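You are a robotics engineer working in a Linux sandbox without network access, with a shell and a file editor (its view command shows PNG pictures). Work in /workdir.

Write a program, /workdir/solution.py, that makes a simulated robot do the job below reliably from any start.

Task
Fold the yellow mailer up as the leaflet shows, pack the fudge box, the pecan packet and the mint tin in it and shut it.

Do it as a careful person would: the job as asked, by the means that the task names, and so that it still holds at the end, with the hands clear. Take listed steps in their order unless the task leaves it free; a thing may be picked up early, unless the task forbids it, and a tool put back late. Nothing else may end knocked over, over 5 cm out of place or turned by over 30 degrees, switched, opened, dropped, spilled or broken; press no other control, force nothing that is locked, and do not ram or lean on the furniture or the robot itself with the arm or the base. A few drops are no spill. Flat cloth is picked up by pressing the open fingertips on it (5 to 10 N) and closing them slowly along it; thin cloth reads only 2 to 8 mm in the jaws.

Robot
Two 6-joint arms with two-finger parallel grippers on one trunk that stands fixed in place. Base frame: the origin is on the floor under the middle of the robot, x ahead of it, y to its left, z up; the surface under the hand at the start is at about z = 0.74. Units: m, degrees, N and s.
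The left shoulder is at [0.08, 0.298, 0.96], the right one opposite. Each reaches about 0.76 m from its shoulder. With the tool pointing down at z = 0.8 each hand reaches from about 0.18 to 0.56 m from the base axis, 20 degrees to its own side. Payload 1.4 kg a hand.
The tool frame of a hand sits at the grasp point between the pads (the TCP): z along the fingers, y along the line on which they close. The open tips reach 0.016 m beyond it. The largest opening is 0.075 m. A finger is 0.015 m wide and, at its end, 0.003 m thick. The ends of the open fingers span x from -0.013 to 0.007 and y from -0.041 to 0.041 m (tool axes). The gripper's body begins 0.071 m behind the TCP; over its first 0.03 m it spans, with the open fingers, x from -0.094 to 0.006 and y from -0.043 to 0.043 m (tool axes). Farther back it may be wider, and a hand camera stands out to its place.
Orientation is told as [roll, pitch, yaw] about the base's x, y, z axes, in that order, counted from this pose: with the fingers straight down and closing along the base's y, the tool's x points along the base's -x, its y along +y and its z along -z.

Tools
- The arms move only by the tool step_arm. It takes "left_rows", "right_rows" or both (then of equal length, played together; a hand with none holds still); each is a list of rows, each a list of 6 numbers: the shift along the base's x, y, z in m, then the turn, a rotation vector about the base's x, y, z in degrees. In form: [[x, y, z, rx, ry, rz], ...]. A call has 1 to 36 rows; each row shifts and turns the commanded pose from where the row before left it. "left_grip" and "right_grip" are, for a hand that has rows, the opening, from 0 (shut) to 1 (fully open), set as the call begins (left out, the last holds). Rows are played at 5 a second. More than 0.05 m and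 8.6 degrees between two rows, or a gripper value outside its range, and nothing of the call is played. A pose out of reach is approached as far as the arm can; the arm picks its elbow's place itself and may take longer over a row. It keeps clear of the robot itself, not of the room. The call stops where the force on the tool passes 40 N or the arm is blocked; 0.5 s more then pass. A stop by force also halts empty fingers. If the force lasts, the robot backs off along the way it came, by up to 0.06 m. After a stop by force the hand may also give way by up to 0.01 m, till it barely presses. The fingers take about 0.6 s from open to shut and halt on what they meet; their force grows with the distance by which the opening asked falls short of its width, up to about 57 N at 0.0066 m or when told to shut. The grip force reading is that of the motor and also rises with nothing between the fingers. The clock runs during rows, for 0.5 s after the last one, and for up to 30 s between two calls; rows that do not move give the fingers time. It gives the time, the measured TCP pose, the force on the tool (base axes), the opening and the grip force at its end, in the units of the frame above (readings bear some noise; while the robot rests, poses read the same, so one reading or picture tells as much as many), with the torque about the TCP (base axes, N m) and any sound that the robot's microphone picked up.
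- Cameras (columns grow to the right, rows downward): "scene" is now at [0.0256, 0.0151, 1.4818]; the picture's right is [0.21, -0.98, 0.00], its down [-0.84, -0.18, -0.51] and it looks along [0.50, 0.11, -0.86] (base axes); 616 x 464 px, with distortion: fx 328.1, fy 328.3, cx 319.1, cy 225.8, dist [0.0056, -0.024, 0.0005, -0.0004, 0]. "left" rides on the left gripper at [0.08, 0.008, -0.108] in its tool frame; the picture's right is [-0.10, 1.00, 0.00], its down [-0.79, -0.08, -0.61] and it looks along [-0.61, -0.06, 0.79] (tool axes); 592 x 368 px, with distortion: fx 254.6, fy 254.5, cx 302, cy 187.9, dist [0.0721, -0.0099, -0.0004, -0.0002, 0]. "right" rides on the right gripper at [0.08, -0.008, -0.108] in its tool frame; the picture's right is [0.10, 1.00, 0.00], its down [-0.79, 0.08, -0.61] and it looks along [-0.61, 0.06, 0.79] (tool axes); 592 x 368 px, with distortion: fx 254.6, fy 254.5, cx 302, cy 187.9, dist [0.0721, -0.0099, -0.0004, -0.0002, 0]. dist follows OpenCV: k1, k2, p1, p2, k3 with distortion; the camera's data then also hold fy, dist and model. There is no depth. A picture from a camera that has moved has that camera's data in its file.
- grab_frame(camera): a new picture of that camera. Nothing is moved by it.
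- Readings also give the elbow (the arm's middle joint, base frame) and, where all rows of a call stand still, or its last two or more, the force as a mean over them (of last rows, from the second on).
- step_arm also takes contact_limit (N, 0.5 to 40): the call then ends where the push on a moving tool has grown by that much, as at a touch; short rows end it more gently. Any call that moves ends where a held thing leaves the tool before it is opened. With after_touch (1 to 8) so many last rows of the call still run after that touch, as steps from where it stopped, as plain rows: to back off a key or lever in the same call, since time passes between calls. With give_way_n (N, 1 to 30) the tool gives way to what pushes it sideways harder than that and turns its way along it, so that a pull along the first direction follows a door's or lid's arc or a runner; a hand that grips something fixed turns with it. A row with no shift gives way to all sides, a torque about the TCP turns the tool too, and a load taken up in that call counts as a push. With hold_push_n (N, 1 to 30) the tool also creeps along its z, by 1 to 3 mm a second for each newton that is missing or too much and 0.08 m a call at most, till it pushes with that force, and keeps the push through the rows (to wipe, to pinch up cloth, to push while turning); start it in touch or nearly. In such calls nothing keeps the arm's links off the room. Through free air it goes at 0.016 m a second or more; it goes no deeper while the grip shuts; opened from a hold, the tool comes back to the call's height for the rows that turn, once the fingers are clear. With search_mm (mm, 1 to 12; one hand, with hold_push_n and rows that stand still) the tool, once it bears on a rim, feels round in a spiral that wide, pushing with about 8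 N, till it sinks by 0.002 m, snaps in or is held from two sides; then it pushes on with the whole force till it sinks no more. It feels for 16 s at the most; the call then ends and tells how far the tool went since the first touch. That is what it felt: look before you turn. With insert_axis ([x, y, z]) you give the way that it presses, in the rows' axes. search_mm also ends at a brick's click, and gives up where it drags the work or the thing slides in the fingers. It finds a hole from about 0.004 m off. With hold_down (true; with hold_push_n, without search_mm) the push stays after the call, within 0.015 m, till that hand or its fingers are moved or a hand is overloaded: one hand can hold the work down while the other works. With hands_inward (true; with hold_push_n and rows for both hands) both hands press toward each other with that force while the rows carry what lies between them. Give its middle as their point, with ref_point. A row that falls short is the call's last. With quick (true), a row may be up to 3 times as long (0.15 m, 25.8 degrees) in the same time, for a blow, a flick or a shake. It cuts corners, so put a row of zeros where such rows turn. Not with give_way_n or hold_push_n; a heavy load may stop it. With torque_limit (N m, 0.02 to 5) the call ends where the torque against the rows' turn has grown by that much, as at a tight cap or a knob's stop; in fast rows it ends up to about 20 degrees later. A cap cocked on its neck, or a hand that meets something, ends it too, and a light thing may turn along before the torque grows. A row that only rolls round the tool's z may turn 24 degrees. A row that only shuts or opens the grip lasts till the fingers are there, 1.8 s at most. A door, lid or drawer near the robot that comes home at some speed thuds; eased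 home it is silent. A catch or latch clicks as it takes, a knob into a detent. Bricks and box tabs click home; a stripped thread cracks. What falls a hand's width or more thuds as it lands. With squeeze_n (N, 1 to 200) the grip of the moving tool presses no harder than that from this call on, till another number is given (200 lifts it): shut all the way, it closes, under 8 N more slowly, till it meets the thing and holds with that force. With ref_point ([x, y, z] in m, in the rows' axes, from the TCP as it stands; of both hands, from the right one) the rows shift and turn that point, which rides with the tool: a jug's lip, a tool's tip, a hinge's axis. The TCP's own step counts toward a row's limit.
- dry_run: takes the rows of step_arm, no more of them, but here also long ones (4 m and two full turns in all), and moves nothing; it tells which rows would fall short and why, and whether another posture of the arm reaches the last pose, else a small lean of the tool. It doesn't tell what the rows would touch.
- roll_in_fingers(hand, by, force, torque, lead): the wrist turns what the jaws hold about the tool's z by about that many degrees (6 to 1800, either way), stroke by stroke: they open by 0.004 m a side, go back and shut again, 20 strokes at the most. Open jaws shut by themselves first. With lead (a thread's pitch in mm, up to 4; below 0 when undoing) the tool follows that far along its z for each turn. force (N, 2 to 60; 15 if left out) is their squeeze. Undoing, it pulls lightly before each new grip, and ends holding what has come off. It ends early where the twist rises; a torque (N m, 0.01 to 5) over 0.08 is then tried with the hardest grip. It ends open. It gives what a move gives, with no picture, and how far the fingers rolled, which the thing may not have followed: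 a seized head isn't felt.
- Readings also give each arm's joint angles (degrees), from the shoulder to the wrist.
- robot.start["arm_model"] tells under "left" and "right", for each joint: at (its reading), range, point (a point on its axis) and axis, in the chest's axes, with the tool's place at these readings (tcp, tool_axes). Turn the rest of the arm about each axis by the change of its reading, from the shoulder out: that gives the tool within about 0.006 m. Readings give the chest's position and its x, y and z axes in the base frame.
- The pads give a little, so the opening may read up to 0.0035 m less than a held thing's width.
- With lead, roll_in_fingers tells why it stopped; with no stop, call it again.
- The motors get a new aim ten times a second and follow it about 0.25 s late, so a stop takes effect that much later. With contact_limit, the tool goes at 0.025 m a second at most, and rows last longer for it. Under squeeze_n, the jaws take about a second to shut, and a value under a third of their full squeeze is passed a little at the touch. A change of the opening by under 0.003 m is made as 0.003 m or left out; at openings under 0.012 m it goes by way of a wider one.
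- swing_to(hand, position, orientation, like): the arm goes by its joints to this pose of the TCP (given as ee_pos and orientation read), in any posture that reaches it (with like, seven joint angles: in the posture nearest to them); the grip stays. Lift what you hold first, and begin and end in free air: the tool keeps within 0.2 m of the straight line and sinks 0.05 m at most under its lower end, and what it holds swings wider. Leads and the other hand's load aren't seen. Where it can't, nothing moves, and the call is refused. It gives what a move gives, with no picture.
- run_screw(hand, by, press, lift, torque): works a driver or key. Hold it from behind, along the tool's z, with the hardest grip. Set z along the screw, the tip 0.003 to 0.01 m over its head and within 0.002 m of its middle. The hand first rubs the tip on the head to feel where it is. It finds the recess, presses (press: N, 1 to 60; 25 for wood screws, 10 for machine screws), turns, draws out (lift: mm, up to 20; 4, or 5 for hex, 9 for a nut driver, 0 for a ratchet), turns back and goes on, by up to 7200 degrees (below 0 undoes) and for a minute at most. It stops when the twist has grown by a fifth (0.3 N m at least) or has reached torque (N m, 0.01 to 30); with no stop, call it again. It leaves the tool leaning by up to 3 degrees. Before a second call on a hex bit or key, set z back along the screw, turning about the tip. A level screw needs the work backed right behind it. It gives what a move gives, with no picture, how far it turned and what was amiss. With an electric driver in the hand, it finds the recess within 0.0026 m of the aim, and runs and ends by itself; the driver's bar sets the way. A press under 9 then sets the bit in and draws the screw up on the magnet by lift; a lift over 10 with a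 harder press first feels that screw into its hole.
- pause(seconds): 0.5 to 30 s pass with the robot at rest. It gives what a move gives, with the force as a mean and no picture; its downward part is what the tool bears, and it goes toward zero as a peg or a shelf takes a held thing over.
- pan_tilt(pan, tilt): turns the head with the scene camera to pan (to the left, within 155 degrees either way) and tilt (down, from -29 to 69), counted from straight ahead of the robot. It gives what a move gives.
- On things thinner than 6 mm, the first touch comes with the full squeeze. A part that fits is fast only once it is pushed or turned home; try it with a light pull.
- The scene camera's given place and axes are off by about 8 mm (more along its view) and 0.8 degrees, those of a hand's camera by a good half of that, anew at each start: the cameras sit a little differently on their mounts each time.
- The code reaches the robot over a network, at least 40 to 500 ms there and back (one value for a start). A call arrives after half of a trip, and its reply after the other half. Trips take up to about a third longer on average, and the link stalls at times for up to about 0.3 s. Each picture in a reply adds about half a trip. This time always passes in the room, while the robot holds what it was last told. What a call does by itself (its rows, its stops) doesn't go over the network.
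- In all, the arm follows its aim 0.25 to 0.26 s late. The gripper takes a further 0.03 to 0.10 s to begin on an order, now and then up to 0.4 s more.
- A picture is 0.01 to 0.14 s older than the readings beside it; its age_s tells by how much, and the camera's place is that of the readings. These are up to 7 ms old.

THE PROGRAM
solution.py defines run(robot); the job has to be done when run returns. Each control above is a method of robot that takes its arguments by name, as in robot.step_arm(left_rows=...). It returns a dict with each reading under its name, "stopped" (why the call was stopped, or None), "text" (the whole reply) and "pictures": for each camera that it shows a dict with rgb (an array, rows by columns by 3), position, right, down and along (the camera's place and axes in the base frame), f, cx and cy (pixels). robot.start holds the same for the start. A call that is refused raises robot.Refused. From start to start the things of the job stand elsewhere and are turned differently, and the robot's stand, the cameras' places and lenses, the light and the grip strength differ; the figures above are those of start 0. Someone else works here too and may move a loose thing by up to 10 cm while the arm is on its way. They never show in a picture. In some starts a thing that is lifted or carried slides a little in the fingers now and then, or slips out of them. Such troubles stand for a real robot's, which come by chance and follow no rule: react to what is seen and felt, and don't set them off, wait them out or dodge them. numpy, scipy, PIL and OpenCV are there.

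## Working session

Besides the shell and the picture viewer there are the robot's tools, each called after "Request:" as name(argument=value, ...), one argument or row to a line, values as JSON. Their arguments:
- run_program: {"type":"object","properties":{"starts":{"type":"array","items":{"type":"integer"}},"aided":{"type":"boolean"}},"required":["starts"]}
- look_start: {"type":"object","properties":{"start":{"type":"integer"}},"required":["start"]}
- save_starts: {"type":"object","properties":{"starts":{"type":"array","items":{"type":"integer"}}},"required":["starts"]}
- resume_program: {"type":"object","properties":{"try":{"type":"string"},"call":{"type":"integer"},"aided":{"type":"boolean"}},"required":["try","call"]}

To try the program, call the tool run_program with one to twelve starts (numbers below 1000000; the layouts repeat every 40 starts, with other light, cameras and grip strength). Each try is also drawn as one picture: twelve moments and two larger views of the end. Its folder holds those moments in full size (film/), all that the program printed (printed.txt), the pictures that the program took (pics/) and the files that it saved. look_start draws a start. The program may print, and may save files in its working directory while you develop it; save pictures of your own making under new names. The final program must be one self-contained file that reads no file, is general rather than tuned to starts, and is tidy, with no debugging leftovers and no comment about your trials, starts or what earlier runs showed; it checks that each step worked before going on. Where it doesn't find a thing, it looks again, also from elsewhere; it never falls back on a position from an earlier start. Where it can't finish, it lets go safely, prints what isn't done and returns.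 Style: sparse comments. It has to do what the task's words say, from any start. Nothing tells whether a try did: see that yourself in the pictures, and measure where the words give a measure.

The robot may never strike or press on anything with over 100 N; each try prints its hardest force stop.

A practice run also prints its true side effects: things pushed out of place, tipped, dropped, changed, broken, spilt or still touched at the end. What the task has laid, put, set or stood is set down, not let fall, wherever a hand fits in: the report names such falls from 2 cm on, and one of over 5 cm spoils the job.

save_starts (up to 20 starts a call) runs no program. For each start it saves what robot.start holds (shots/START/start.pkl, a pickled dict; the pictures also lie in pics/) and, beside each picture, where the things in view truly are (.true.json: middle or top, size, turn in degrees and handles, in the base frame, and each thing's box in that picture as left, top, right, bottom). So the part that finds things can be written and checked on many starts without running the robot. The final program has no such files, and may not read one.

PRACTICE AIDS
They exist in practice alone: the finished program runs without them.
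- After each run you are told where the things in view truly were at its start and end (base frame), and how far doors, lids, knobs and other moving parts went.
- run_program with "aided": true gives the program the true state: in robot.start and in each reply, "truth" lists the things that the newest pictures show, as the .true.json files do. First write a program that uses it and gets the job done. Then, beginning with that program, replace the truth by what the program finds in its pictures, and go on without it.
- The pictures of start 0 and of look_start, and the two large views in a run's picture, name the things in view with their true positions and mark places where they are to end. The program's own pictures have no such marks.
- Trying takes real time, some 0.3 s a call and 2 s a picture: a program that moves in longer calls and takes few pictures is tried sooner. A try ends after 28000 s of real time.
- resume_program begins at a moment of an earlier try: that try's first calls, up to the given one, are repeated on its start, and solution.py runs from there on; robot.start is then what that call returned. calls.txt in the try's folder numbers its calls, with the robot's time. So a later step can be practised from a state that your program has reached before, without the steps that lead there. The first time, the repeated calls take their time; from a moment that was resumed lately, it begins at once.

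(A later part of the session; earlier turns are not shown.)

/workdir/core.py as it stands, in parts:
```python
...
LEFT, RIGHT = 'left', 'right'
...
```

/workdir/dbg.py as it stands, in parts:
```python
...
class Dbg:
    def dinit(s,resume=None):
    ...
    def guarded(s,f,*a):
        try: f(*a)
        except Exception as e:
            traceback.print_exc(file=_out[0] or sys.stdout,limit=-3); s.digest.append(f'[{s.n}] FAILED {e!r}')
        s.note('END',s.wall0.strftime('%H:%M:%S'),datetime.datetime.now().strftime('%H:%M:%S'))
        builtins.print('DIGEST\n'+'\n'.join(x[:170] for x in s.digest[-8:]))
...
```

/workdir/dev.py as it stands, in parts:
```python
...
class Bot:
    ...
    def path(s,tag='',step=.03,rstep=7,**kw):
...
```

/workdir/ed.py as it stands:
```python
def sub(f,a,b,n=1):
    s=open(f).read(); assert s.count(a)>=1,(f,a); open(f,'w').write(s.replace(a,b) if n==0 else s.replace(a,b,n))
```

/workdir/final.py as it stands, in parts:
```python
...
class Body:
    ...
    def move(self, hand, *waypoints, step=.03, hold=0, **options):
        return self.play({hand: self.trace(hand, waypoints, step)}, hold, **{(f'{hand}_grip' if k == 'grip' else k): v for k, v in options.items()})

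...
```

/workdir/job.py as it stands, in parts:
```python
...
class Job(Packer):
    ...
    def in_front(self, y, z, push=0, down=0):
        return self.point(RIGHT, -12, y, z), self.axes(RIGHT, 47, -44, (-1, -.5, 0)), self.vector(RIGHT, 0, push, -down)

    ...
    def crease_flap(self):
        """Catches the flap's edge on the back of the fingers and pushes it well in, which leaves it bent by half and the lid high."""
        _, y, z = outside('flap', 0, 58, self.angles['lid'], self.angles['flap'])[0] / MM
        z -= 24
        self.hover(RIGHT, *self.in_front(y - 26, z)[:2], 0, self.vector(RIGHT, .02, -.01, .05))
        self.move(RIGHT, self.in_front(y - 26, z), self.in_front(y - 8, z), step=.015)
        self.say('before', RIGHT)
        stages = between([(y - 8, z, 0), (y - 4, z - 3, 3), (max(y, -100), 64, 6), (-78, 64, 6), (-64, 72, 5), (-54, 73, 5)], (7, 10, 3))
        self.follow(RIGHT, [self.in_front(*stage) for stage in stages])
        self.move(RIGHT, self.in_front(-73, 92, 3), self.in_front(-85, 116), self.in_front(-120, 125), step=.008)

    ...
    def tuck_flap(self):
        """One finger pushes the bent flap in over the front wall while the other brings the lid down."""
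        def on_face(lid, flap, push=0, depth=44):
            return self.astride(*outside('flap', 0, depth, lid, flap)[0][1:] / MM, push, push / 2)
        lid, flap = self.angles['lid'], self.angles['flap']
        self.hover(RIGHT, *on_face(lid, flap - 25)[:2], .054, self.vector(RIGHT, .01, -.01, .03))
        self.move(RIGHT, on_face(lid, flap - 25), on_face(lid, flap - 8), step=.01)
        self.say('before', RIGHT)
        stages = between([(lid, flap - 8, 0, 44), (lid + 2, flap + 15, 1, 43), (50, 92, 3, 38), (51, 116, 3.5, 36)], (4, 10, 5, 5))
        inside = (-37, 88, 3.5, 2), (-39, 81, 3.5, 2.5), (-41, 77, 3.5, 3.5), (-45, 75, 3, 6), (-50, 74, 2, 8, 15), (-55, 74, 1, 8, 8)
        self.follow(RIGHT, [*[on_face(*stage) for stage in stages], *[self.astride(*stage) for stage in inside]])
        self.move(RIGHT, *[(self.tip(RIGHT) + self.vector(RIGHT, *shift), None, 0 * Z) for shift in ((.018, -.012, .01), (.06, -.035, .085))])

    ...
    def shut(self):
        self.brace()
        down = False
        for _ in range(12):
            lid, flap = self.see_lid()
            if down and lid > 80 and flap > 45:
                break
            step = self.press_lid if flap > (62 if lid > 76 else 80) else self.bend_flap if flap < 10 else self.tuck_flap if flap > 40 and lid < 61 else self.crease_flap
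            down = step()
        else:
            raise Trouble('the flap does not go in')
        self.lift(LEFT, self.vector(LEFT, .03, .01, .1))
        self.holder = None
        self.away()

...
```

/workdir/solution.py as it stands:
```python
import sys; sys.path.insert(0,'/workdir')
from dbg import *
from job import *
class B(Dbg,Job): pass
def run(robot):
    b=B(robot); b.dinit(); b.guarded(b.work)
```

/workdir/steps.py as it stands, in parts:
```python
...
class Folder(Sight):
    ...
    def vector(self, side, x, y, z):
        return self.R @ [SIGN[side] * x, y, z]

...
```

View /workdir/tmp/a.png

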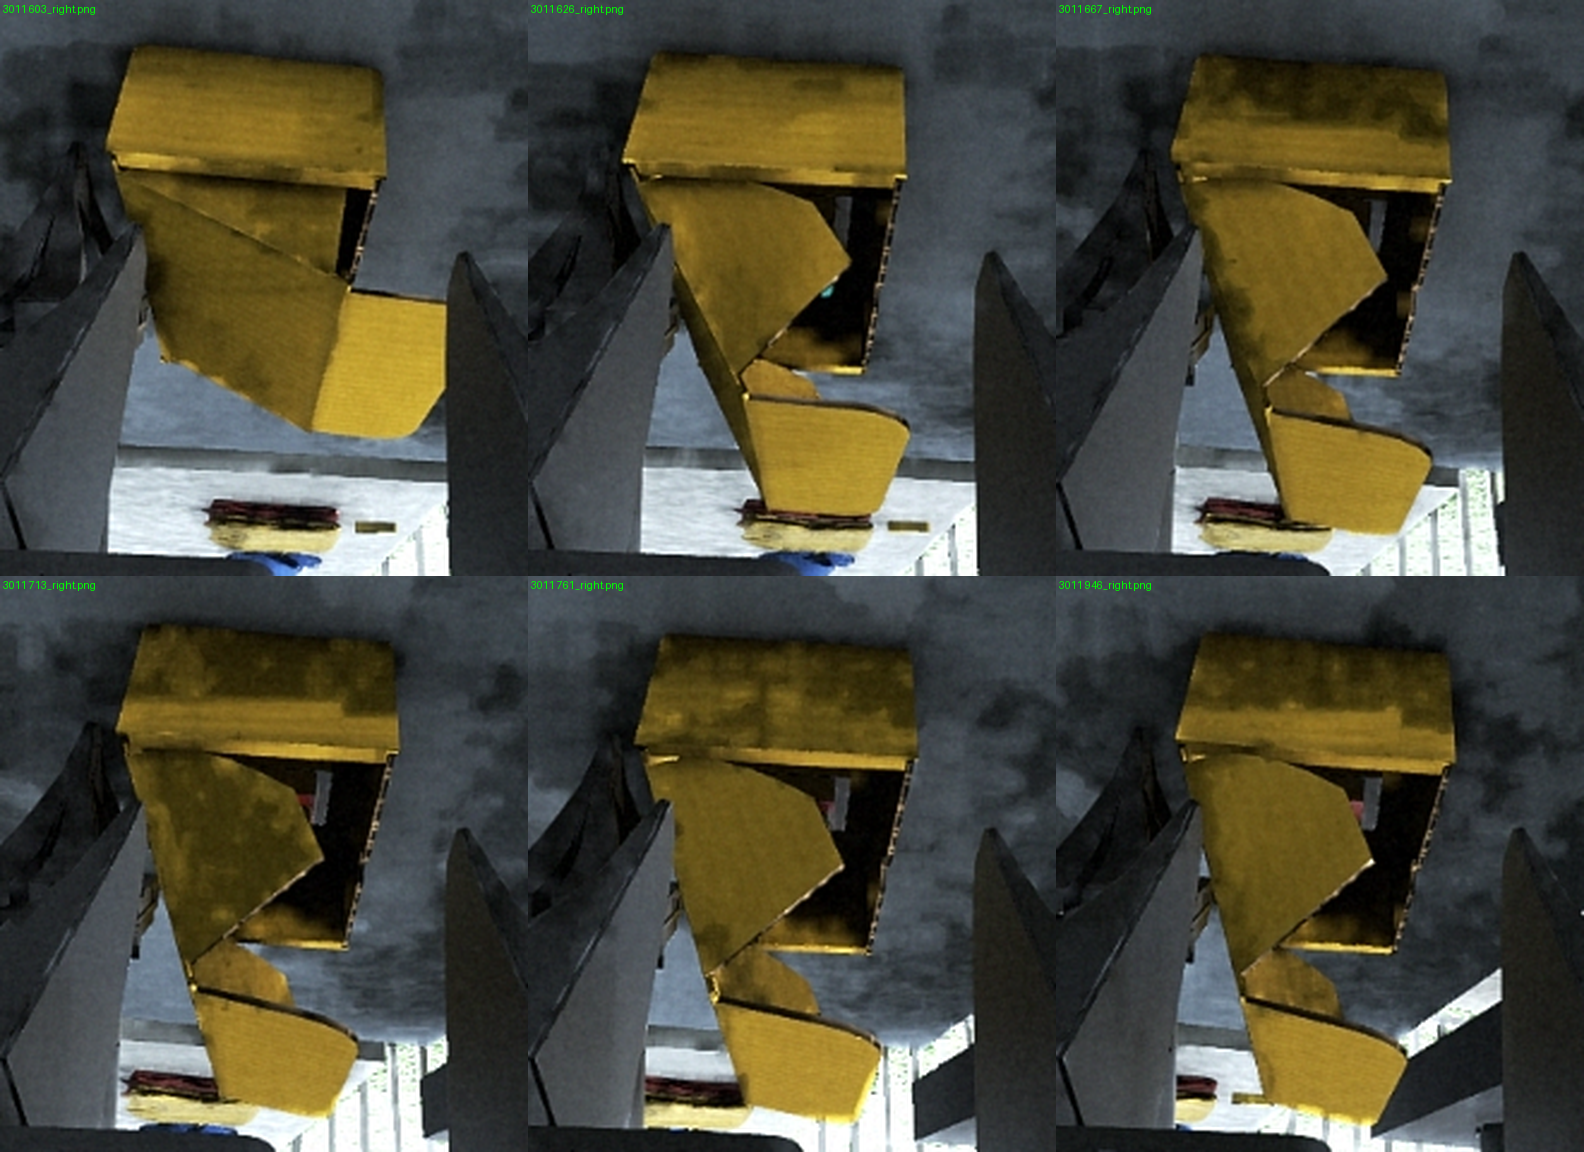

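```bash
cd /workdir && sed -n '565,572p' runs/129_start3011/calls.txt | cut -c1-150; for s in 129_start3011 128_start3031 129_start3012 129_start3006; do grep -n "looked" runs/$s/dbg.txt | sed -n 2p | cut -c1-30; done; awk '/STEP shut/{on=1} on' runs/128_start3031/dbg.txt | cut -c1-200 | sed 's/M\[.*ri=[0-9.]*//' | sed -n 7,50p
```

```text
565 1021.8 s step_arm
566 1023.4 s step_arm
567 1024.2 s swing_to
568 1024.3 s grab_frame
569 1025.8 s step_arm
570 1031.4 s step_arm
571 1032.2 s swing_to
572 1034.1 s step_arm
291:[569] looked  | M[0.443, 0
251:[490] looked  | M[0.456, -
261:[513] looked  | M[0.451, -
264:[519] looked  | M[0.445, 0
[490] looked  |  L=63 lw=88 rw=88 T=24 
[493] before r[-9 -112 87] e[-3 8 7] F[1 -2 2] w0.0/39  |  L=63 lw=88 rw=88 T=26 
[494] follow [-4  9  8] r[-8 -111 85] e[-4 9 8] F[1 -5 1] w0.0/40  |  L=62 lw=88 rw=88 T=29 
[495] follow [-4  1  2] r[-8 -101 90] e[-6 7 8] F[3 -8 2] w0.0/39  |  L=54 lw=88 rw=88 T=47 
[496] follow [-4 -2  3] r[-8 -97 80] e[-9 4 10] F[3 -6 2] w0.0/40  |  L=53 lw=88 rw=88 T=58 
[497] follow [ -3 -14  -6] r[-9 -84 79] e[-10 -9 3] F[4 -5 3] w0.0/40  |  L=47 lw=88 rw=88 T=73 
[498] follow [  1 -20 -13] r[-13 -76 77] e[-9 -25 -8] F[3 -2 2] w0.0/39  |  L=45 lw=88 rw=88 T=82 
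[499] follow [  3 -12 -10] r[-15 -78 74] e[-6 -31 -14] F[1 -2 3] w0.0/39  |  L=45 lw=88 rw=88 T=79 
[500] follow [ 3 -6 -6] r[-15 -79 70] e[-4 -33 -17] F[0 -2 2] w0.0/40  |  L=47 lw=88 rw=88 T=80 
[501] follow [ 2 -1 -1] r[-14 -77 65] e[-3 -31 -16] F[1 -4 2] w0.0/39  |  L=48 lw=88 rw=88 T=83 
[502] follow [1 4 2] r[-13 -77 65] e[-2 -26 -14] F[2 -3 0] w0.0/40  |  L=48 lw=88 rw=88 T=84 
[503] follow [1 7 4] r[-13 -76 65] e[-1 -20 -11] F[0 -4 -1] w0.0/40  |  L=47 lw=88 rw=88 T=86 
[504] follow [0 3 2] r[-12 -67 70] e[-1 -19 -9] F[1 -3 0] w0.0/40  |  L=42 lw=88 rw=88 T=93 
[505] follow [-1  1  1] r[-11 -60 72] e[-3 -19 -9] F[1 -4 1] w0.0/39  |  L=38 lw=88 rw=88 T=100 
[506] follow [-1 -2 -2] r[-11 -52 75] e[-3 -21 -12] F[2 -4 1] w0.0/40  |  L=34 lw=87 rw=87 T=105 
[512] 924s lid 30.4805592405363 54.085437331787986 [-2.05 -0.64  0.  ] 2.9246410884589977 0.9436843559977889
[512] looked  |  L=29 lw=86 rw=84 
[515] before r[21 -15 184] e[-3 3 1] F[0 2 1] w53.6/0  |  L=29 lw=86 rw=84 T=55 
[516] follow [-2  0 -2] r[20 -14 180] e[-2 0 -2] F[0 2 2] w53.6/0  |  L=29 lw=86 rw=84 T=56 
[517] follow [-1 -2 -1] r[19 -14 172] e[-3 -2 -3] F[1 0 2] w53.6/0  |  L=29 lw=86 rw=84 T=65 
[518] follow [-1 -3 -1] r[19 -13 165] e[-4 -4 -4] F[1 0 2] w53.6/0  |  L=29 lw=86 rw=85 T=73 
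[519] follow [-1 -4 -1] r[19 -15 155] e[-4 -8 -4] F[2 0 2] w53.6/0  |  L=32 lw=86 rw=86 T=82 
[520] follow [ 0 -7 -4] r[18 -15 150] e[-4 -13 -8] F[1 0 3] w53.6/0  |  L=32 lw=86 rw=86 T=91 
[521] follow [ 3 -4 -4] r[15 -19 141] e[-1 -15 -10] F[0 0 4] w53.6/0  |  L=32 lw=86 rw=86 T=97 
[522] follow [ 3 -6 -6] r[15 -18 134] e[1 -20 -15] F[0 -1 5] w53.6/0  |  L=32 lw=86 rw=86 T=104 
[523] follow [ 3 -8 -9] r[15 -15 130] e[4 -26 -22] F[0 0 5] w53.7/1  |  L=32 lw=86 rw=86 T=109 
[524] follow [ 3 -7 -7] r[15 -12 125] e[6 -31 -27] F[0 0 5] w53.8/1  |  L=32 lw=87 rw=86 T=115 
[525] follow [-3 14 14] r[21 -28 101] e[1 -15 -10] F[-1 -1 2] w53.8/1  |  L=56 lw=88 rw=88 T=100 
[526] follow [-3 15 14] r[21 -25 99] e[-1 -4 -1] F[0 -4 2] w53.8/1  |  L=57 lw=88 rw=88 T=101 
[527] follow [-4 12  4] r[22 -22 98] e[-3 3 -1] F[3 -6 5] w54.0/3  |  L=57 lw=88 rw=88 T=103 
[528] follow [-3  4  5] r[21 -17 90] e[-5 4 2] F[1 -4 2] w53.8/2  |  L=61 lw=88 rw=88 T=113 
[529] follow [-2  0  4] r[20 -15 87] e[-6 3 5] F[1 -4 3] w54.0/1  |  L=63 lw=88 rw=88 T=116 
[530] follow [-1 -2  4] r[19 -17 85] e[-7 0 8] F[-2 0 2] w54.0/3  |  L=64 lw=88 rw=88 T=116 
[531] follow [-1 -3  4] r[19 -20 81] e[-7 -2 10] F[0 -1 4] w54.2/4  |  L=69 lw=89 rw=89 T=111 
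[532] follow [-1 -6 -1] r[19 -21 82] e[-8 -8 8] F[2 -1 4] w54.3/5  |  L=71 lw=89 rw=89 T=108 
[538] 952s lid 72.43519082936857 96.03694780787468 [ 5.28 -6.97  0.  ] 2.925390826468046 0.9664073293099688
[538] looked  |  L=71 lw=89 rw=89 T=104 
[541] shut l[33 97 2] e[-3 1 1] F[0 1 15] w0.0/38 r[-5 -38 64] e[-7 4 6] F[3 -1 11] w0.0/40  |  L=92 lw=89 rw=89 
[547] 973s lid 84.99532435897738 85.56721219791385 [4.74 1.26 0.  ] 2.18647965266139 0.975416698378872
[547] looked  |  L=92 lw=89 rw=89 T=88 
[549] 980s END 12:22:18 12:37:55
```

```bash
cd /workdir && cp job.py bak/job_129.py && cp pack.py bak/pack_129.py && python3 - <<'E'
from ed import sub
sub('job.py',"(-78, 64, 6), (-64, 72, 5), (-54, 73, 5)], (7, 10, 3))","(-78, 64, 6), (-64, 70, 5)], (7, 10, 3))")
sub('job.py',"self.move(RIGHT, self.in_front(-73, 92, 3), self.in_front(-85, 116), self.in_front(-120, 125), step=.008)","self.move(RIGHT, self.in_front(-80, 86, 3), self.in_front(-93, 108), self.in_front(-125, 120), step=.008)")
E
cat > tmp/crease_wrap.py <<'E'
import sys; sys.path.insert(0,'/workdir')
from dbg import *
from job import *
class B(Dbg,Job):
    def brace(self): pass
    def go(self):
        self.crease_flap()
        self.shut()
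def run(robot):
    b=B(robot); b.dinit([('129_start3011',569),('128_start3031',490),('129_start3012',513),('129_start3006',519)]); b.guarded(b.go)
E
cp tmp/crease_wrap.py solution.py
cat > tl.sh <<'E'
#!/bin/bash
for d in "$@"; do echo $d; cut -c1-260 runs/$d*/dbg.txt | sed 's/M\[\([0-9.]*\), \([-0-9.]*\), [0-9.]*\] y\([-0-9]*\).*ri=[0-9.]*/\1 \2 y\3/; s/ e\[[^]]*\] F\[[^]]*\]//'; done
E
chmod +x tl.sh
```

```text
(no output)
```

Request:
resume_program(
  try="129_start3011",
  call=569,
  aided=true,
)

```text
start 3011: the program ran to its end; ended at 1118 s after 59 calls; force stops 0; side effects: none; picture: runs/130_start3011/film.png
truly, at the start (base frame, m): yellow mailer middle [0.362, -0.248, 0.741], turned -30.0 degrees; fudge box middle [0.251, 0.009, 0.749], turned -111.0 degrees; yellow mailer inside top [0.364, -0.245, 0.743], turned -30.0 degrees; pecan packet middle [0.229, 0.19, 0.748], turned -83.0 degrees; mint tin middle [0.195, -0.486, 0.748], turned 102.0 degrees; yellow mailer front wall middle [0.318, -0.323, 0.741], turned to 0.0 degrees (shut 90.0, open 0.0); yellow mailer left lid wing middle [0.356, -0.047, 0.741], turned to 0.0 degrees (shut 90.0, open 0.0); yellow mailer left back ear middle [0.306, -0.117, 0.741], turned to 0.0 degrees (shut 90.0, open 0.0); yellow mailer right front ear middle [0.417, -0.379, 0.741], turned to -0.0 degrees (shut 90.0, open 0.0); yellow mailer left front ear middle [0.22, -0.265, 0.741], turned to -0.0 degrees (shut 90.0, open 0.0); yellow mailer left inner wall middle [0.191, -0.149, 0.741], turned to 0.0 degrees (shut 90.0, open 0.0); yellow mailer left wall top middle [0.222, -0.167, 0.741], turned to 0.0 degrees (shut 90.0, open 0.0); yellow mailer left outer wall middle [0.253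, -0.185, 0.741], turned to -0.0 degrees (shut 90.0, open 0.0); yellow mailer right outer wall middle [0.471, -0.311, 0.741], turned to -0.0 degrees (shut 90.0, open 0.0); yellow mailer lid middle [0.448, -0.1, 0.741], turned to -0.0 degrees (shut 90.0, open 0.0); yellow mailer right wall top middle [0.502, -0.329, 0.741], turned to 0.0 degrees (shut 90.0, open 0.0)
truly, at the end (base frame, m): yellow mailer middle [0.441, -0.009, 0.741], turned -87.0 degrees; fudge box middle [0.447, -0.011, 0.752], turned -177.0 degrees; yellow mailer inside top [0.445, -0.008, 0.743], turned -87.0 degrees; pecan packet middle [0.45, -0.01, 0.769], turned 3.0 degrees
truly, parts that move: yellow mailer front wall turns from 90 (shut) to 0 (open) degrees: 0 at the start, 0 to 140.7 on the way, 89.3 at the end; yellow mailer left lid wing turns from 90 (shut) to 0 (open) degrees: 0 at the start, 0 to 100.8 on the way, 89.1 at the end; yellow mailer left back ear turns from 90 (shut) to 0 (open) degrees: 0 at the start, -5.3 to 142.9 on the way, 89.5 at the end; yellow mailer right front ear turns from 90 (shut) to 0 (open) degrees: -0 at the start, -8 to 149.7 on the way, 89.5 at the end; yellow mailer left front ear turns from 90 (shut) to 0 (open) degrees: -0 at the start, -5.8 to 150.6 on the way, 89.5 at the end; yellow mailer left inner wall turns from 90 (shut) to 0 (open) degrees: 0 at the start, 0 to 107.7 on the way, 86.6 at the end; yellow mailer left wall top turns from 90 (shut) to 0 (open) degrees: 0 at the start, -2.1 to 98.9 on the way, 92.7 at the end; yellow mailer left outer wall turns from 90 (shut) to 0 (open) degrees: -0 at the start, -2.2 to 90.4 on the way, 89.6 at the end
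DIGEST
[628] 1118s END 13:40:43 13:42:25 | M[0.441, -0.009, 0.741] y-87 t0
```

```bash
cd /workdir && ./tl.sh 130_
```

```text
130_
resumed ('129_start3011', 569)
[572] before r[-10 -117 78] w0.0/33  | 0.444 0.0 y-91 L=62 rw=88 T=29 
[573] follow [-1 11  8] r[-11 -116 78] w0.0/33  | 0.444 0.0 y-91 L=61 rw=88 T=32 
[574] follow [-1 -4 -2] r[-11 -100 86] w0.0/33  | 0.444 0.0 y-91 L=49 lw=88 rw=88 T=55 
[575] follow [ 0 -6 -5] r[-12 -96 83] w0.0/34  | 0.444 0.0 y-91 L=48 lw=88 T=60 
[576] follow [  0 -13  -7] r[-12 -87 78] w0.0/33  | 0.444 0.0 y-90 L=46 lw=88 T=71 
[577] follow [  1 -18 -12] r[-13 -81 76] w0.0/33  | 0.444 0.0 y-90 L=45 lw=88 T=76 
[578] follow [ 1 -9 -7] r[-13 -84 71] w0.0/34  | 0.444 0.0 y-90 L=48 lw=88 T=73 
[579] follow [ 1 -4 -3] r[-13 -85 67] w0.0/34  | 0.444 0.0 y-90 L=50 lw=88 T=74 
[580] follow [1 0 0] r[-13 -84 64] w0.0/34  | 0.444 0.0 y-90 L=51 lw=88 T=76 
[581] follow [-1  3  2] r[-11 -81 62] w0.0/33  | 0.444 -0.001 y-89 L=50 lw=88 T=79 
[582] follow [-3  4  6] r[-9 -77 60] w0.0/34  | 0.444 -0.002 y-88 L=50 lw=88 T=83 
[583] follow [-3  4  6] r[-9 -73 62] w0.0/34  | 0.444 -0.002 y-88 L=47 lw=88 T=87 
[584] follow [-2  2  3] r[-10 -66 67] w0.0/33  | 0.444 -0.002 y-88 L=43 lw=88 T=94 
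[590] 1059s lid 38.85399799263604 46.113242642399634 [-3.21  0.68  0.  ] 2.790629330252159 0.9408571831383054
[590] looked  | 0.444 -0.002 y-88 L=36 rw=88 
[593] before r[20 -26 178] w53.9/0  | 0.444 -0.002 y-88 L=36 rw=88 T=49 
[594] follow [-2  0 -1] r[20 -27 170] w53.9/0  | 0.444 -0.002 y-88 L=37 lw=87 rw=88 T=50 
[595] follow [-2  0  2] r[20 -28 160] w53.9/0  | 0.444 -0.002 y-88 L=40 lw=88 rw=88 T=56 
[596] follow [-1  0  0] r[19 -29 154] w53.9/0  | 0.444 -0.002 y-88 L=42 lw=88 rw=88 T=58 
[597] follow [0 1 0] r[18 -29 145] w54.2/0  | 0.444 -0.002 y-88 L=45 lw=88 rw=88 T=64 
[598] follow [-1  0  0] r[19 -28 136] w54.2/1  | 0.444 -0.002 y-88 L=47 lw=88 rw=88 T=73 
[599] follow [-1  2  1] r[19 -28 127] w54.2/1  | 0.444 -0.002 y-88 L=50 lw=88 rw=88 T=80 
[600] follow [0 2 2] r[18 -26 119] w54.2/1  | 0.444 -0.002 y-88 L=53 lw=88 rw=88 T=88 
[601] follow [0 6 5] r[18 -25 113] w54.2/1  | 0.444 -0.002 y-88 L=55 lw=88 rw=88 T=92 
[602] follow [0 5 5] r[18 -20 110] w54.5/1  | 0.444 -0.002 y-88 L=56 lw=88 rw=88 T=101 
[603] follow [0 2 2] r[18 -12 111] w54.5/2  | 0.444 -0.002 y-88 L=53 lw=88 rw=88 T=114 
[604] follow [ 0 -2 -4] r[18 -9 106] w54.2/2  | 0.444 -0.002 y-88 L=56 lw=88 rw=88 T=122 
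[605] follow [ 0 -1  2] r[18 -11 93] w54.2/1  | 0.444 -0.002 y-87 L=62 lw=88 rw=88 T=122 
[606] follow [-1 -2  1] r[19 -12 90] w54.2/1  | 0.444 -0.002 y-87 L=62 lw=88 rw=88 T=120 
[607] follow [-3 -4  3] r[21 -14 86] w54.5/2  | 0.444 -0.002 y-87 L=64 lw=88 rw=88 T=118 
[608] follow [-3 -7  0] r[21 -16 85] w54.5/4  | 0.444 -0.002 y-87 L=65 lw=88 rw=88 T=116 
[609] follow [-2 -9 -3] r[20 -18 85] w54.8/4  | 0.444 -0.002 y-87 L=68 lw=89 rw=89 T=113 
  <610> stopped in row 5 (right hand): the held thing left the tool; the commanded pose is now the measured one
[617] 1089s lid 67.17113214388989 102.66338016871839 [ 7.05 -5.02  0.  ] 4.36863750682781 0.959637928476035
[617] looked  | 0.439 -0.011 y-86 L=66 rw=89 
[620] shut l[31 92 1] w0.0/38 r[-6 -36 65] e[-6 2 5] F[5 -3 13] w0.0/39  | M[0.441, -0.009, 0.741] y-87 t0 F=89 B=91 lfe=90 rbe=90 lo=89.6 lt=92.7 li=86.6 L=92 lw=89 rw=89 T=88 
[626] 1110s lid 84.80119061554251 84.7481690343678 [3.96 1.95 0.  ] 4.01304219220647 0.9553210062693437
[626] looked  | 0.441 -0.009 y-87 L=92 lw=89 rw=89 
[628] 1118s END 13:40:43 13:42:25
```

```bash
cd /workdir && python3 - <<'E'
from ed import sub
sub('job.py',"(-78, 64, 6), (-64, 70, 5)], (7, 10, 3))","(-78, 64, 6), (-60, 72, 5)], (7, 10, 3))")
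sub('job.py',"self.move(RIGHT, self.in_front(-80, 86, 3), self.in_front(-93, 108), self.in_front(-125, 120), step=.008)","for stage in (-80, 84, 3), (-98, 100), (-130, 108):\n            self.move(RIGHT, self.in_front(*stage), step=.008)\n            self.say('exit', RIGHT)")
E
```

```text
(no output)
```

Request:
resume_program(
  try="129_start3011",
  call=569,
  aided=true,
)

```text
start 3011: the program ran to its end; ended at 1119 s after 60 calls; force stops 0; side effects: none; picture: runs/131_start3011/film.png
truly, at the start (base frame, m): yellow mailer middle [0.362, -0.248, 0.741], turned -30.0 degrees; fudge box middle [0.251, 0.009, 0.749], turned -111.0 degrees; yellow mailer inside top [0.364, -0.245, 0.743], turned -30.0 degrees; pecan packet middle [0.229, 0.19, 0.748], turned -83.0 degrees; mint tin middle [0.195, -0.486, 0.748], turned 102.0 degrees; yellow mailer front wall middle [0.318, -0.323, 0.741], turned to 0.0 degrees (shut 90.0, open 0.0); yellow mailer left lid wing middle [0.356, -0.047, 0.741], turned to 0.0 degrees (shut 90.0, open 0.0); yellow mailer left back ear middle [0.306, -0.117, 0.741], turned to 0.0 degrees (shut 90.0, open 0.0); yellow mailer right front ear middle [0.417, -0.379, 0.741], turned to -0.0 degrees (shut 90.0, open 0.0); yellow mailer left front ear middle [0.22, -0.265, 0.741], turned to -0.0 degrees (shut 90.0, open 0.0); yellow mailer left inner wall middle [0.191, -0.149, 0.741], turned to 0.0 degrees (shut 90.0, open 0.0); yellow mailer left wall top middle [0.222, -0.167, 0.741], turned to 0.0 degrees (shut 90.0, open 0.0); yellow mailer left outer wall middle [0.253, -0.185, 0.741], turned to -0.0 degrees (shut 90.0, open 0.0); yellow mailer right outer wall middle [0.471, -0.311, 0.741],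 turned to -0.0 degrees (shut 90.0, open 0.0); yellow mailer lid middle [0.448, -0.1, 0.741], turned to -0.0 degrees (shut 90.0, open 0.0); yellow mailer right wall top middle [0.502, -0.329, 0.741], turned to 0.0 degrees (shut 90.0, open 0.0)
truly, at the end (base frame, m): yellow mailer middle [0.436, -0.015, 0.741], turned -87.0 degrees
truly, parts that move: yellow mailer front wall turns from 90 (shut) to 0 (open) degrees: 0 at the start, 0 to 91.1 on the way, 89.3 at the end; yellow mailer left lid wing turns from 90 (shut) to 0 (open) degrees: 0 at the start, 0 to 88.6 on the way, 88.5 at the end; yellow mailer left back ear turns from 90 (shut) to 0 (open) degrees: 0 at the start, 0 to 0 on the way, 0 at the end; yellow mailer right front ear turns from 90 (shut) to 0 (open) degrees: -0 at the start, -0 to -0 on the way, -0 at the end; yellow mailer left front ear turns from 90 (shut) to 0 (open) degrees: -0 at the start, -0 to 89.5 on the way, 89.5 at the end; yellow mailer left inner wall turns from 90 (shut) to 0 (open) degrees: 0 at the start, 0 to 86.6 on the way, 86.6 at the end; yellow mailer left wall top turns from 90 (shut) to 0 (open) degrees: 0 at the start, 0 to 92.8 on the way, 92.7 at the end; yellow mailer left outer wall turns from 90 (shut) to 0 (open) degrees: -0 at the start, -0 to 89.6 on the way, 89.6 at the end
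DIGEST
[629] 1119s END 13:43:51 13:45:46 | M[0.436, -0.015, 0.741] y-87 t0
```

```bash
cd /workdir && ./tl.sh 131_ | tail -n +11
```

```text
[580] follow [0 1 1] r[-12 -84 63] w0.0/34  | M[0.444, -0.001, 0.741] y-90 t0 F=91 B=91 lo=89.6 lt=92.8 ro=89.6 rt=92.9 L=51 rw=88 T=75 
[581] follow [0 4 4] r[-12 -82 60] w0.0/33  | M[0.444, -0.001, 0.741] y-90 t0 F=91 B=91 lo=89.6 lt=92.8 ro=89.6 rt=92.9 L=51 rw=88 T=78 
[582] follow [-2  3  3] r[-10 -75 63] w0.0/34  | M[0.444, -0.001, 0.741] y-89 t0 F=91 B=91 lo=89.6 lt=92.8 ro=89.6 rt=92.9 L=48 rw=88 T=85 
[583] follow [-1  1  3] r[-11 -67 66] w0.0/34  | M[0.444, -0.001, 0.741] y-89 t0 F=91 B=91 lo=89.6 lt=92.8 ro=89.6 rt=92.9 L=43 rw=88 T=93 
[584] follow [-1  3  4] r[-11 -63 68] w0.0/33  | M[0.444, -0.001, 0.741] y-89 t0 F=91 B=91 lo=89.6 lt=92.8 ro=89.6 rt=92.9 L=41 rw=88 T=97 
[585] exit r[-10 -68 90] w0.0/33  | M[0.444, -0.001, 0.741] y-89 t0 F=91 B=91 lo=89.6 lt=92.8 ro=89.6 rt=92.9 L=35 rw=87 T=84 
[586] exit r[-11 -97 101] w0.0/33  | M[0.444, -0.001, 0.741] y-89 t0 F=91 B=91 lo=89.6 lt=92.8 ro=89.6 rt=92.9 L=38 rw=88 T=51 
[587] exit r[-11 -131 108] w0.0/33  | M[0.444, -0.001, 0.741] y-89 t0 F=91 B=91 lo=89.6 lt=92.8 ro=89.6 rt=92.9 L=38 rw=88 T=51 
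[592] 1060s lid 39.76822550766532 47.789946762551544 [-3.06  0.85  0.  ] 1.9087912977724528 0.9384932920536636
[592] looked  | M[0.444, -0.001, 0.741] y-89 t0 F=91 B=91 lfe=90 lo=89.6 lt=92.8 li=86.6 ro=89.6 rt=92.9 L=38 lw=88 rw=88 T=51 
[595] before r[19 -29 174] w53.9/0  | M[0.444, -0.001, 0.741] y-89 t0 F=91 B=91 lfe=90 lo=89.6 lt=92.8 li=86.6 ro=89.6 rt=92.9 L=38 lw=88 rw=88 T=51 
[596] follow [-2  0  1] r[20 -28 165] w53.9/0  | M[0.444, -0.001, 0.741] y-89 t0 F=91 B=91 lfe=90 lo=89.6 lt=92.8 li=86.6 ro=89.6 rt=92.9 L=38 lw=88 rw=88 T=53 
[597] follow [-1  0 -1] r[19 -29 159] w53.9/0  | M[0.444, -0.001, 0.741] y-89 t0 F=91 B=91 lfe=90 lo=89.6 lt=92.8 li=86.6 ro=89.6 rt=92.9 L=40 lw=88 rw=88 T=56 
[598] follow [ 0 -1 -1] r[18 -29 152] w54.2/0  | M[0.444, -0.001, 0.741] y-89 t0 F=91 B=91 lfe=90 lo=89.6 lt=92.8 li=86.6 ro=89.6 rt=92.9 L=41 lw=88 rw=88 T=63 
[599] follow [-2  0  1] r[20 -29 139] w54.2/0  | M[0.444, -0.001, 0.741] y-89 t0 F=91 B=91 lfe=90 lo=89.6 lt=92.8 li=86.6 ro=89.6 rt=92.9 L=45 lw=88 rw=88 T=73 
[600] follow [-2  2  1] r[20 -29 129] w54.2/1  | M[0.444, -0.001, 0.741] y-89 t0 F=91 B=91 lfe=90 lo=89.6 lt=92.8 li=86.6 ro=89.6 rt=92.9 L=48 lw=88 rw=88 T=81 
[601] follow [-1  3  4] r[19 -27 117] w54.2/1  | M[0.444, -0.001, 0.741] y-89 t0 F=91 B=91 lfe=90 lo=89.6 lt=92.8 li=86.6 ro=89.6 rt=92.9 L=52 lw=88 rw=88 T=91 
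[602] follow [-1  4  3] r[19 -23 114] w54.2/2  | M[0.444, -0.001, 0.741] y-89 t0 F=91 B=91 lfe=90 lo=89.6 lt=92.8 li=86.6 ro=89.6 rt=92.9 L=52 lw=88 rw=88 T=97 
[603] follow [-1  4  3] r[19 -19 112] w54.2/2  | M[0.444, -0.001, 0.741] y-89 t0 F=91 B=91 lfe=90 lo=89.6 lt=92.8 li=86.6 ro=89.6 rt=92.9 L=52 lw=88 rw=88 T=105 
[604] follow [-1  2  3] r[19 -12 110] w54.2/2  | M[0.444, -0.001, 0.741] y-89 t0 F=91 B=91 lfe=90 lo=89.6 lt=92.8 li=86.6 ro=89.6 rt=92.9 L=52 lw=88 rw=88 T=115 
[605] follow [-1 -2 -2] r[19 -9 104] w54.2/1  | M[0.444, -0.001, 0.741] y-89 t0 F=91 B=91 lfe=90 lo=89.6 lt=92.8 li=86.6 ro=89.6 rt=92.9 L=55 lw=88 rw=88 T=123 
[606] follow [ 0 -2 -2] r[18 -10 96] w54.2/1  | M[0.444, -0.001, 0.741] y-88 t0 F=91 B=91 lfe=90 lo=89.6 lt=92.8 li=86.6 ro=89.6 rt=92.9 L=57 lw=88 rw=88 T=123 
[607] follow [-1 -3  1] r[19 -12 90] w54.2/1  | M[0.444, -0.001, 0.741] y-88 t0 F=91 B=91 lfe=90 lo=89.6 lt=92.8 li=86.6 ro=89.6 rt=92.9 L=58 lw=88 rw=88 T=122 
[608] follow [ 0 -6  2] r[18 -13 87] w54.5/3  | M[0.444, -0.001, 0.741] y-88 t0 F=91 B=91 lfe=90 lo=89.6 lt=92.8 li=86.6 ro=89.6 rt=92.9 L=60 lw=88 rw=88 T=121 
[609] follow [-1 -7  0] r[19 -16 85] w54.8/4  | M[0.444, -0.001, 0.741] y-88 t0 F=91 B=91 lfe=90 lo=89.6 lt=92.8 li=86.6 ro=89.6 rt=92.9 L=63 lw=88 rw=88 T=119 
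[610] follow [-1 -8 -3] r[19 -19 85] w54.8/4  | M[0.444, -0.002, 0.741] y-89 t0 F=91 B=91 lfe=90 lo=89.6 lt=92.8 li=86.6 ro=89.6 rt=92.9 L=67 lw=89 rw=89 T=116 
  <611> stopped in row 5 (right hand): the held thing left the tool; the commanded pose is now the measured one
[618] 1091s lid 64.53251287186993 103.1092988122717 [12.38 -9.48  0.  ] 3.839822937379367 0.9586829753946807
[618] looked  | M[0.435, -0.016, 0.741] y-87 t0 F=90 B=91 lo=89.6 lt=92.8 ro=89.6 rt=92.9 L=64 rw=88 T=107 
[621] shut l[31 96 1] w0.0/38 r[-5 -37 65] e[-7 3 5] F[4 -3 14] w0.0/39  | M[0.436, -0.015, 0.741] y-87 t0 F=89 B=91 lo=89.6 lt=92.7 ro=89.6 rt=92.8 L=92 rw=89 T=88 
[627] 1112s lid 84.55840020773266 84.53417014235556 [10.89  1.88  0.  ] 3.251895941074423 0.9640098972782485
[627] looked  | M[0.436, -0.015, 0.741] y-87 t0 F=89 B=91 lo=89.6 lt=92.7 li=86.6 ro=89.6 rt=92.8 L=92 rw=89 T=88 
[629] 1119s END 13:43:51 13:45:46
```

```bash
cd /workdir && python3 - <<'E'
from ed import sub
sub('job.py',"for stage in (-80, 84, 3), (-98, 100), (-130, 108):","for stage in (-80, 83, 1), (-98, 100), (-130, 108):")
sub('job.py',"        self.move(RIGHT, *[(self.tip(RIGHT) + self.vector(RIGHT, *shift), None, 0 * Z) for shift in ((.018, -.012, .01), (.06, -.035, .085))])","        self.move(RIGHT, *[(self.tip(RIGHT) + self.vector(RIGHT, *shift), None, 0 * Z) for shift in ((0, 0, 0), (.012, -.005, .012), (.06, -.03, .085))], grip=.9, step=.01)\n        self.say('left', RIGHT)")
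sub('job.py',"self.tuck_flap if flap > 40 and lid < 61","self.tuck_flap if flap > 35 and lid < 61")
E
```

```text
(no output)
```

Request:
resume_program(
  try="129_start3011",
  call=569,
  aided=true,
)

```text
start 3011: the program ran to its end; ended at 1118 s after 59 calls; force stops 0; side effects: none; picture: runs/132_start3011/film.png
truly, at the start (base frame, m): yellow mailer middle [0.362, -0.248, 0.741], turned -30.0 degrees; fudge box middle [0.251, 0.009, 0.749], turned -111.0 degrees; yellow mailer inside top [0.364, -0.245, 0.743], turned -30.0 degrees; pecan packet middle [0.229, 0.19, 0.748], turned -83.0 degrees; mint tin middle [0.195, -0.486, 0.748], turned 102.0 degrees; yellow mailer front wall middle [0.318, -0.323, 0.741], turned to 0.0 degrees (shut 90.0, open 0.0); yellow mailer left lid wing middle [0.356, -0.047, 0.741], turned to 0.0 degrees (shut 90.0, open 0.0); yellow mailer left back ear middle [0.306, -0.117, 0.741], turned to 0.0 degrees (shut 90.0, open 0.0); yellow mailer right front ear middle [0.417, -0.379, 0.741], turned to -0.0 degrees (shut 90.0, open 0.0); yellow mailer left front ear middle [0.22, -0.265, 0.741], turned to -0.0 degrees (shut 90.0, open 0.0); yellow mailer left inner wall middle [0.191, -0.149, 0.741], turned to 0.0 degrees (shut 90.0, open 0.0); yellow mailer left wall top middle [0.222, -0.167, 0.741], turned to 0.0 degrees (shut 90.0, open 0.0); yellow mailer left outer wall middle [0.253, -0.185, 0.741], turned to -0.0 degrees (shut 90.0, open 0.0); yellow mailer right outer wall middle [0.471, -0.311, 0.741], turned to -0.0 degrees (shut 90.0, open 0.0); yellow mailer lid middle [0.448, -0.1, 0.741], turned to -0.0 degrees (shut 90.0, open 0.0); yellow mailer right wall top middle [0.502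, -0.329, 0.741], turned to 0.0 degrees (shut 90.0, open 0.0)
truly, at the end (base frame, m): yellow mailer middle [0.443, -0.001, 0.741], turned -88.0 degrees
truly, parts that move: yellow mailer front wall turns from 90 (shut) to 0 (open) degrees: 0 at the start, 0 to 91.1 on the way, 89.3 at the end; yellow mailer left lid wing turns from 90 (shut) to 0 (open) degrees: 0 at the start, 0 to 88.8 on the way, 88.8 at the end; yellow mailer left back ear turns from 90 (shut) to 0 (open) degrees: 0 at the start, 0 to 0 on the way, 0 at the end; yellow mailer right front ear turns from 90 (shut) to 0 (open) degrees: -0 at the start, -0 to -0 on the way, -0 at the end; yellow mailer left front ear turns from 90 (shut) to 0 (open) degrees: -0 at the start, -0 to 89.5 on the way, 89.5 at the end; yellow mailer left inner wall turns from 90 (shut) to 0 (open) degrees: 0 at the start, 0 to 86.6 on the way, 86.6 at the end; yellow mailer left wall top turns from 90 (shut) to 0 (open) degrees: 0 at the start, 0 to 92.8 on the way, 92.7 at the end; yellow mailer left outer wall turns from 90 (shut) to 0 (open) degrees: -0 at the start, -0 to 89.6 on the way, 89.6 at the end
DIGEST
[628] 1118s END 13:46:54 13:48:44 | M[0.443, -0.001, 0.741] y-88 t0
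```

```bash
cd /workdir && ./tl.sh 132_ | tail -n +13 | sed 's/t0 F=.* L=/L=/'
```

```text
[582] follow [-2  5  5] r[-10 -77 61] w0.0/33  | M[0.444, -0.002, 0.741] y-88 L=50 rw=88 T=83 
[583] follow [-2  3  5] r[-10 -69 65] w0.0/33  | M[0.444, -0.002, 0.741] y-88 L=45 rw=88 T=91 
[584] follow [-2  3  4] r[-10 -63 68] w0.0/33  | M[0.444, -0.002, 0.741] y-88 L=41 rw=88 T=97 
[585] exit r[-9 -77 83] w0.0/33  | M[0.444, -0.002, 0.741] y-88 L=40 rw=88 T=81 
[586] exit r[-12 -98 100] w0.0/33  | M[0.444, -0.002, 0.741] y-88 L=40 rw=88 T=51 
[587] exit r[-12 -131 107] w0.0/33  | M[0.444, -0.002, 0.741] y-88 L=40 rw=88 T=51 
[592] 1060s lid 42.875326937709296 46.698749735399076 [-2.64  1.53  0.  ] 1.9822900753311359 0.9479495268138801
[592] looked  | M[0.444, -0.002, 0.741] y-88 L=40 lw=88 rw=88 T=51 
[595] before r[20 -35 165] w53.9/0  | M[0.444, -0.002, 0.741] y-88 L=40 lw=88 rw=88 T=51 
[596] follow [-1  0  0] r[19 -33 160] w53.9/0  | M[0.444, -0.002, 0.741] y-88 L=41 lw=88 rw=88 T=52 
[597] follow [ 0  0 -1] r[18 -33 154] w53.9/0  | M[0.444, -0.002, 0.741] y-88 L=42 lw=88 rw=88 T=58 
[598] follow [-1  0  1] r[19 -33 145] w54.2/0  | M[0.444, -0.002, 0.741] y-88 L=43 lw=88 rw=88 T=66 
[599] follow [-2  1  1] r[20 -33 138] w54.2/0  | M[0.444, -0.002, 0.741] y-88 L=46 lw=88 rw=88 T=71 
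[600] follow [-2  2  3] r[20 -32 129] w54.2/1  | M[0.444, -0.002, 0.741] y-88 L=48 lw=88 rw=88 T=78 
[601] follow [-1  2  2] r[19 -29 124] w54.2/1  | M[0.444, -0.002, 0.741] y-88 L=49 lw=88 rw=88 T=86 
[602] follow [-1  1  1] r[19 -24 120] w54.2/2  | M[0.444, -0.002, 0.741] y-88 L=49 lw=88 rw=88 T=95 
[603] follow [-1  0  1] r[19 -20 116] w54.2/2  | M[0.444, -0.002, 0.741] y-88 L=49 lw=88 rw=88 T=104 
[604] follow [-1  0  1] r[19 -15 114] w54.2/2  | M[0.444, -0.002, 0.741] y-88 L=49 lw=88 rw=88 T=111 
[605] follow [-1  1  1] r[19 -11 112] w54.2/1  | M[0.444, -0.002, 0.741] y-88 L=49 lw=88 rw=88 T=117 
[606] follow [-1  1  0] r[19 -12 101] w54.2/1  | M[0.444, -0.002, 0.741] y-88 L=56 lw=88 rw=88 T=121 
[607] follow [-1  0  3] r[19 -13 92] w54.2/1  | M[0.444, -0.002, 0.741] y-88 L=60 lw=88 rw=88 T=122 
[608] follow [0 0 2] r[18 -15 89] w54.2/1  | M[0.444, -0.002, 0.741] y-88 L=60 lw=88 rw=88 T=120 
[609] follow [-1 -4  2] r[19 -15 86] w54.5/2  | M[0.444, -0.002, 0.741] y-88 L=62 lw=88 rw=88 T=119 
[610] follow [-1 -6  0] r[19 -17 85] w54.8/3  | M[0.444, -0.002, 0.741] y-88 L=64 lw=88 rw=88 T=117 
[611] follow [-1 -8 -2] r[19 -20 84] w54.8/4  | M[0.444, -0.002, 0.741] y-88 L=68 lw=89 rw=89 T=114 
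[612] left r[79 -48 168] w67.9/0  | M[0.444, -0.002, 0.741] y-88 L=76 lw=89 rw=89 T=101 
[617] 1089s lid 76.43721522038994 92.26828063324243 [-2.57 -0.96  0.  ] 2.4786341791599114 0.971324717285945
[617] looked  | M[0.444, -0.002, 0.741] y-88 L=76 rw=89 T=101 
[620] shut l[31 87 1] w0.0/38 r[-4 -38 65] e[-8 4 5] F[6 -4 16] w0.0/36  | M[0.444, -0.001, 0.741] y-88 L=92 rw=89 T=88 
[626] 1110s lid 85.52491443356345 86.7323868236201 [-3.46  1.09  0.  ] 2.0749164358134635 0.9718379446640316
[626] looked  | M[0.444, -0.001, 0.741] y-88 L=92 rw=89 T=88 
[628] 1118s END 13:46:54 13:48:44
```

```bash
cd /workdir && python3 - <<'E'
from ed import sub
sub('job.py',"""for stage in (-80, 83, 1), (-98, 100), (-130, 108):
            self.move(RIGHT, self.in_front(*stage), step=.008)
            self.say('exit', RIGHT)""","self.move(RIGHT, self.in_front(-80, 83, 1), self.in_front(-98, 100), self.in_front(-130, 108), step=.008)")
sub('job.py',"which leaves it bent by half and the lid high.","which leaves it bent by half and the lid half open.")
E
grep -E "item|STEP|TROUBLE|draw|set|grip|SURVEY" runs/129_start3013/dbg.txt | sed 's/| M.*//' | cut -c1-150 | grep -vE "gripped" | head -90
```

```text
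[1] 1s STEP survey
[36] 62s SURVEY gauge [-4.55 -2.96  0.  ] [-0.57] foot [ 0.8  -0.23  0.79  0.15]
[36] 62s STEP clear_table
[38] item fudge box 2.44 [0.471 0.321] 24 err[-2. -1.] 0 tilt 0
[38] item pecan packet 2.24 [0.583 0.28 ] 68 err[-1.  0.] 0 tilt 0
[38] item mint tin 2.17 [ 0.439 -0.35 ] 50 err[2. 2.] -2 tilt 0
[42] item fudge box 2.75 [0.47  0.325] 204 err[-3.  3.] 0 tilt 0
[47] grip l[-337 116 4] e[3 1 1] F[0 1 3] w47.9/15  
[50] set l[-363 164 4] e[3 0 0] F[1 0 4] w47.9/15  
[58] item pecan packet 2.86 [0.579 0.28 ] 68 err[-5.  0.] 0 tilt 0
[63] grip l[-266 220 14] e[-2 -4 -3] F[-1 -4 0] w49.0/14  
[66] set l[-422 76 20] e[1 0 -16] F[1 0 12] w49.0/15  
[66] 111s TROUBLE clear_table the pecan packet does not come down park
[74] 122s STEP clear_table
[76] item fudge box 2.46 [0.355 0.455] 116 err[-3. -3.] 1 tilt 0
[76] item pecan packet 2.14 [0.418 0.402] 154 err[3. 3.] -7 tilt 13
[76] item mint tin 2.18 [ 0.439 -0.35 ] 50 err[2. 2.] -2 tilt 0
[76] 122s STEP raise_wall front
[168] 310s STEP raise_wall back
[211] 400s STEP fold_ears left
[255] 485s STEP fold_ears right
[303] 572s STEP fold_left_side
[356] 661s STEP fold_right_side
[398] 732s STEP centre
[405] 741s STEP pack fudge box 2.7
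[406] item fudge box 0.29 [0.455 0.035] 90 err[  97. -423.] -25 tilt 0
[407] item fudge box 2.48 [0.355 0.455] 116 err[-3. -3.] 1 tilt 0
[407] 741s draw 15.4 1
[411] drawn l[-369 -136 21] e[7 -8 -3] F[-2 3 5] w0.4/0  
[414] item fudge box 2.56 [0.312 0.371] 116 err[-2. -2.] 1 tilt 0
[418] item fudge box 2.70 [0.309 0.372] 116 err[-5. -1.] 1 tilt 0
[423] grip l[-375 -136 4] e[0 3 3] F[0 1 3] w47.9/15  
[426] set l[-303 -57 19] e[2 4 -15] F[0 -1 14] w47.9/14  
[426] 775s TROUBLE pack the fudge box does not come down make_ready>park
[434] 784s STEP pack fudge box 2.7
[435] item fudge box 0.29 [0.457 0.035] 100 err[  63. -265.] -61 tilt 17
[436] item fudge box 1.47 [0.401 0.304] 148 err[6. 4.] -13 tilt 17
[440] item fudge box 0.52 [0.392 0.289] 160 err[ -3. -11.] -1 tilt 17
[440] 789s TROUBLE pack the fudge box is not where it was lay_in>pick
[447] 797s STEP pack fudge box 2.7
[448] item fudge box 0.29 [0.457 0.035] 100 err[  63. -265.] -61 tilt 17
[449] item fudge box 1.44 [0.401 0.304] 148 err[6. 4.] -13 tilt 17
[453] item fudge box 0.48 [0.397 0.294] 152 err[ 2. -6.] -9 tilt 17
[453] 802s TROUBLE pack the fudge box is not where it was lay_in>pick
[460] 810s STEP pack fudge box 2.7
[461] item fudge box 0.29 [0.457 0.035] 100 err[  63. -265.] -61 tilt 17
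[462] item fudge box 1.45 [0.401 0.304] 148 err[6. 4.] -13 tilt 17
[466] item fudge box 0.48 [0.392 0.289] 154 err[ -3. -11.] -7 tilt 17
[466] 815s TROUBLE pack the fudge box is not where it was lay_in>pick
[473] 823s STEP pack fudge box 2.7
[474] item fudge box 0.31 [0.457 0.035] 100 err[  63. -265.] -61 tilt 17
[475] item fudge box 1.45 [0.401 0.304] 148 err[6. 4.] -13 tilt 17
[479] item fudge box 0.50 [0.392 0.288] 156 err[ -3. -12.] -5 tilt 17
[479] 828s TROUBLE pack the fudge box is not where it was lay_in>pick
[486] 836s STEP pack fudge box 2.7
[487] item fudge box 0.30 [0.457 0.035] 100 err[  63. -265.] -61 tilt 17
[488] item fudge box 1.47 [0.401 0.304] 148 err[6. 4.] -13 tilt 17
[492] item fudge box 0.53 [0.393 0.29 ] 158 err[ -2. -10.] -3 tilt 17
[492] 841s TROUBLE pack the fudge box is not where it was lay_in>pick
[499] 849s STEP pack fudge box 2.7
[500] item fudge box 0.30 [0.457 0.035] 100 err[  63. -265.] -61 tilt 17
[501] item fudge box 1.46 [0.401 0.304] 148 err[6. 4.] -13 tilt 17
[505] item fudge box 0.49 [0.392 0.289] 158 err[ -3. -11.] -3 tilt 17
[505] 855s TROUBLE pack the fudge box is not where it was lay_in>pick
[512] 862s STEP pack fudge box 2.7
[513] item fudge box 0.30 [0.457 0.035] 100 err[  63. -265.] -61 tilt 17
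[514] item fudge box 1.46 [0.401 0.304] 148 err[6. 4.] -13 tilt 17
[518] item fudge box 0.53 [0.392 0.29 ] 158 err[ -3. -10.] -3 tilt 17
[518] 868s TROUBLE pack the fudge box is not where it was lay_in>pick
```

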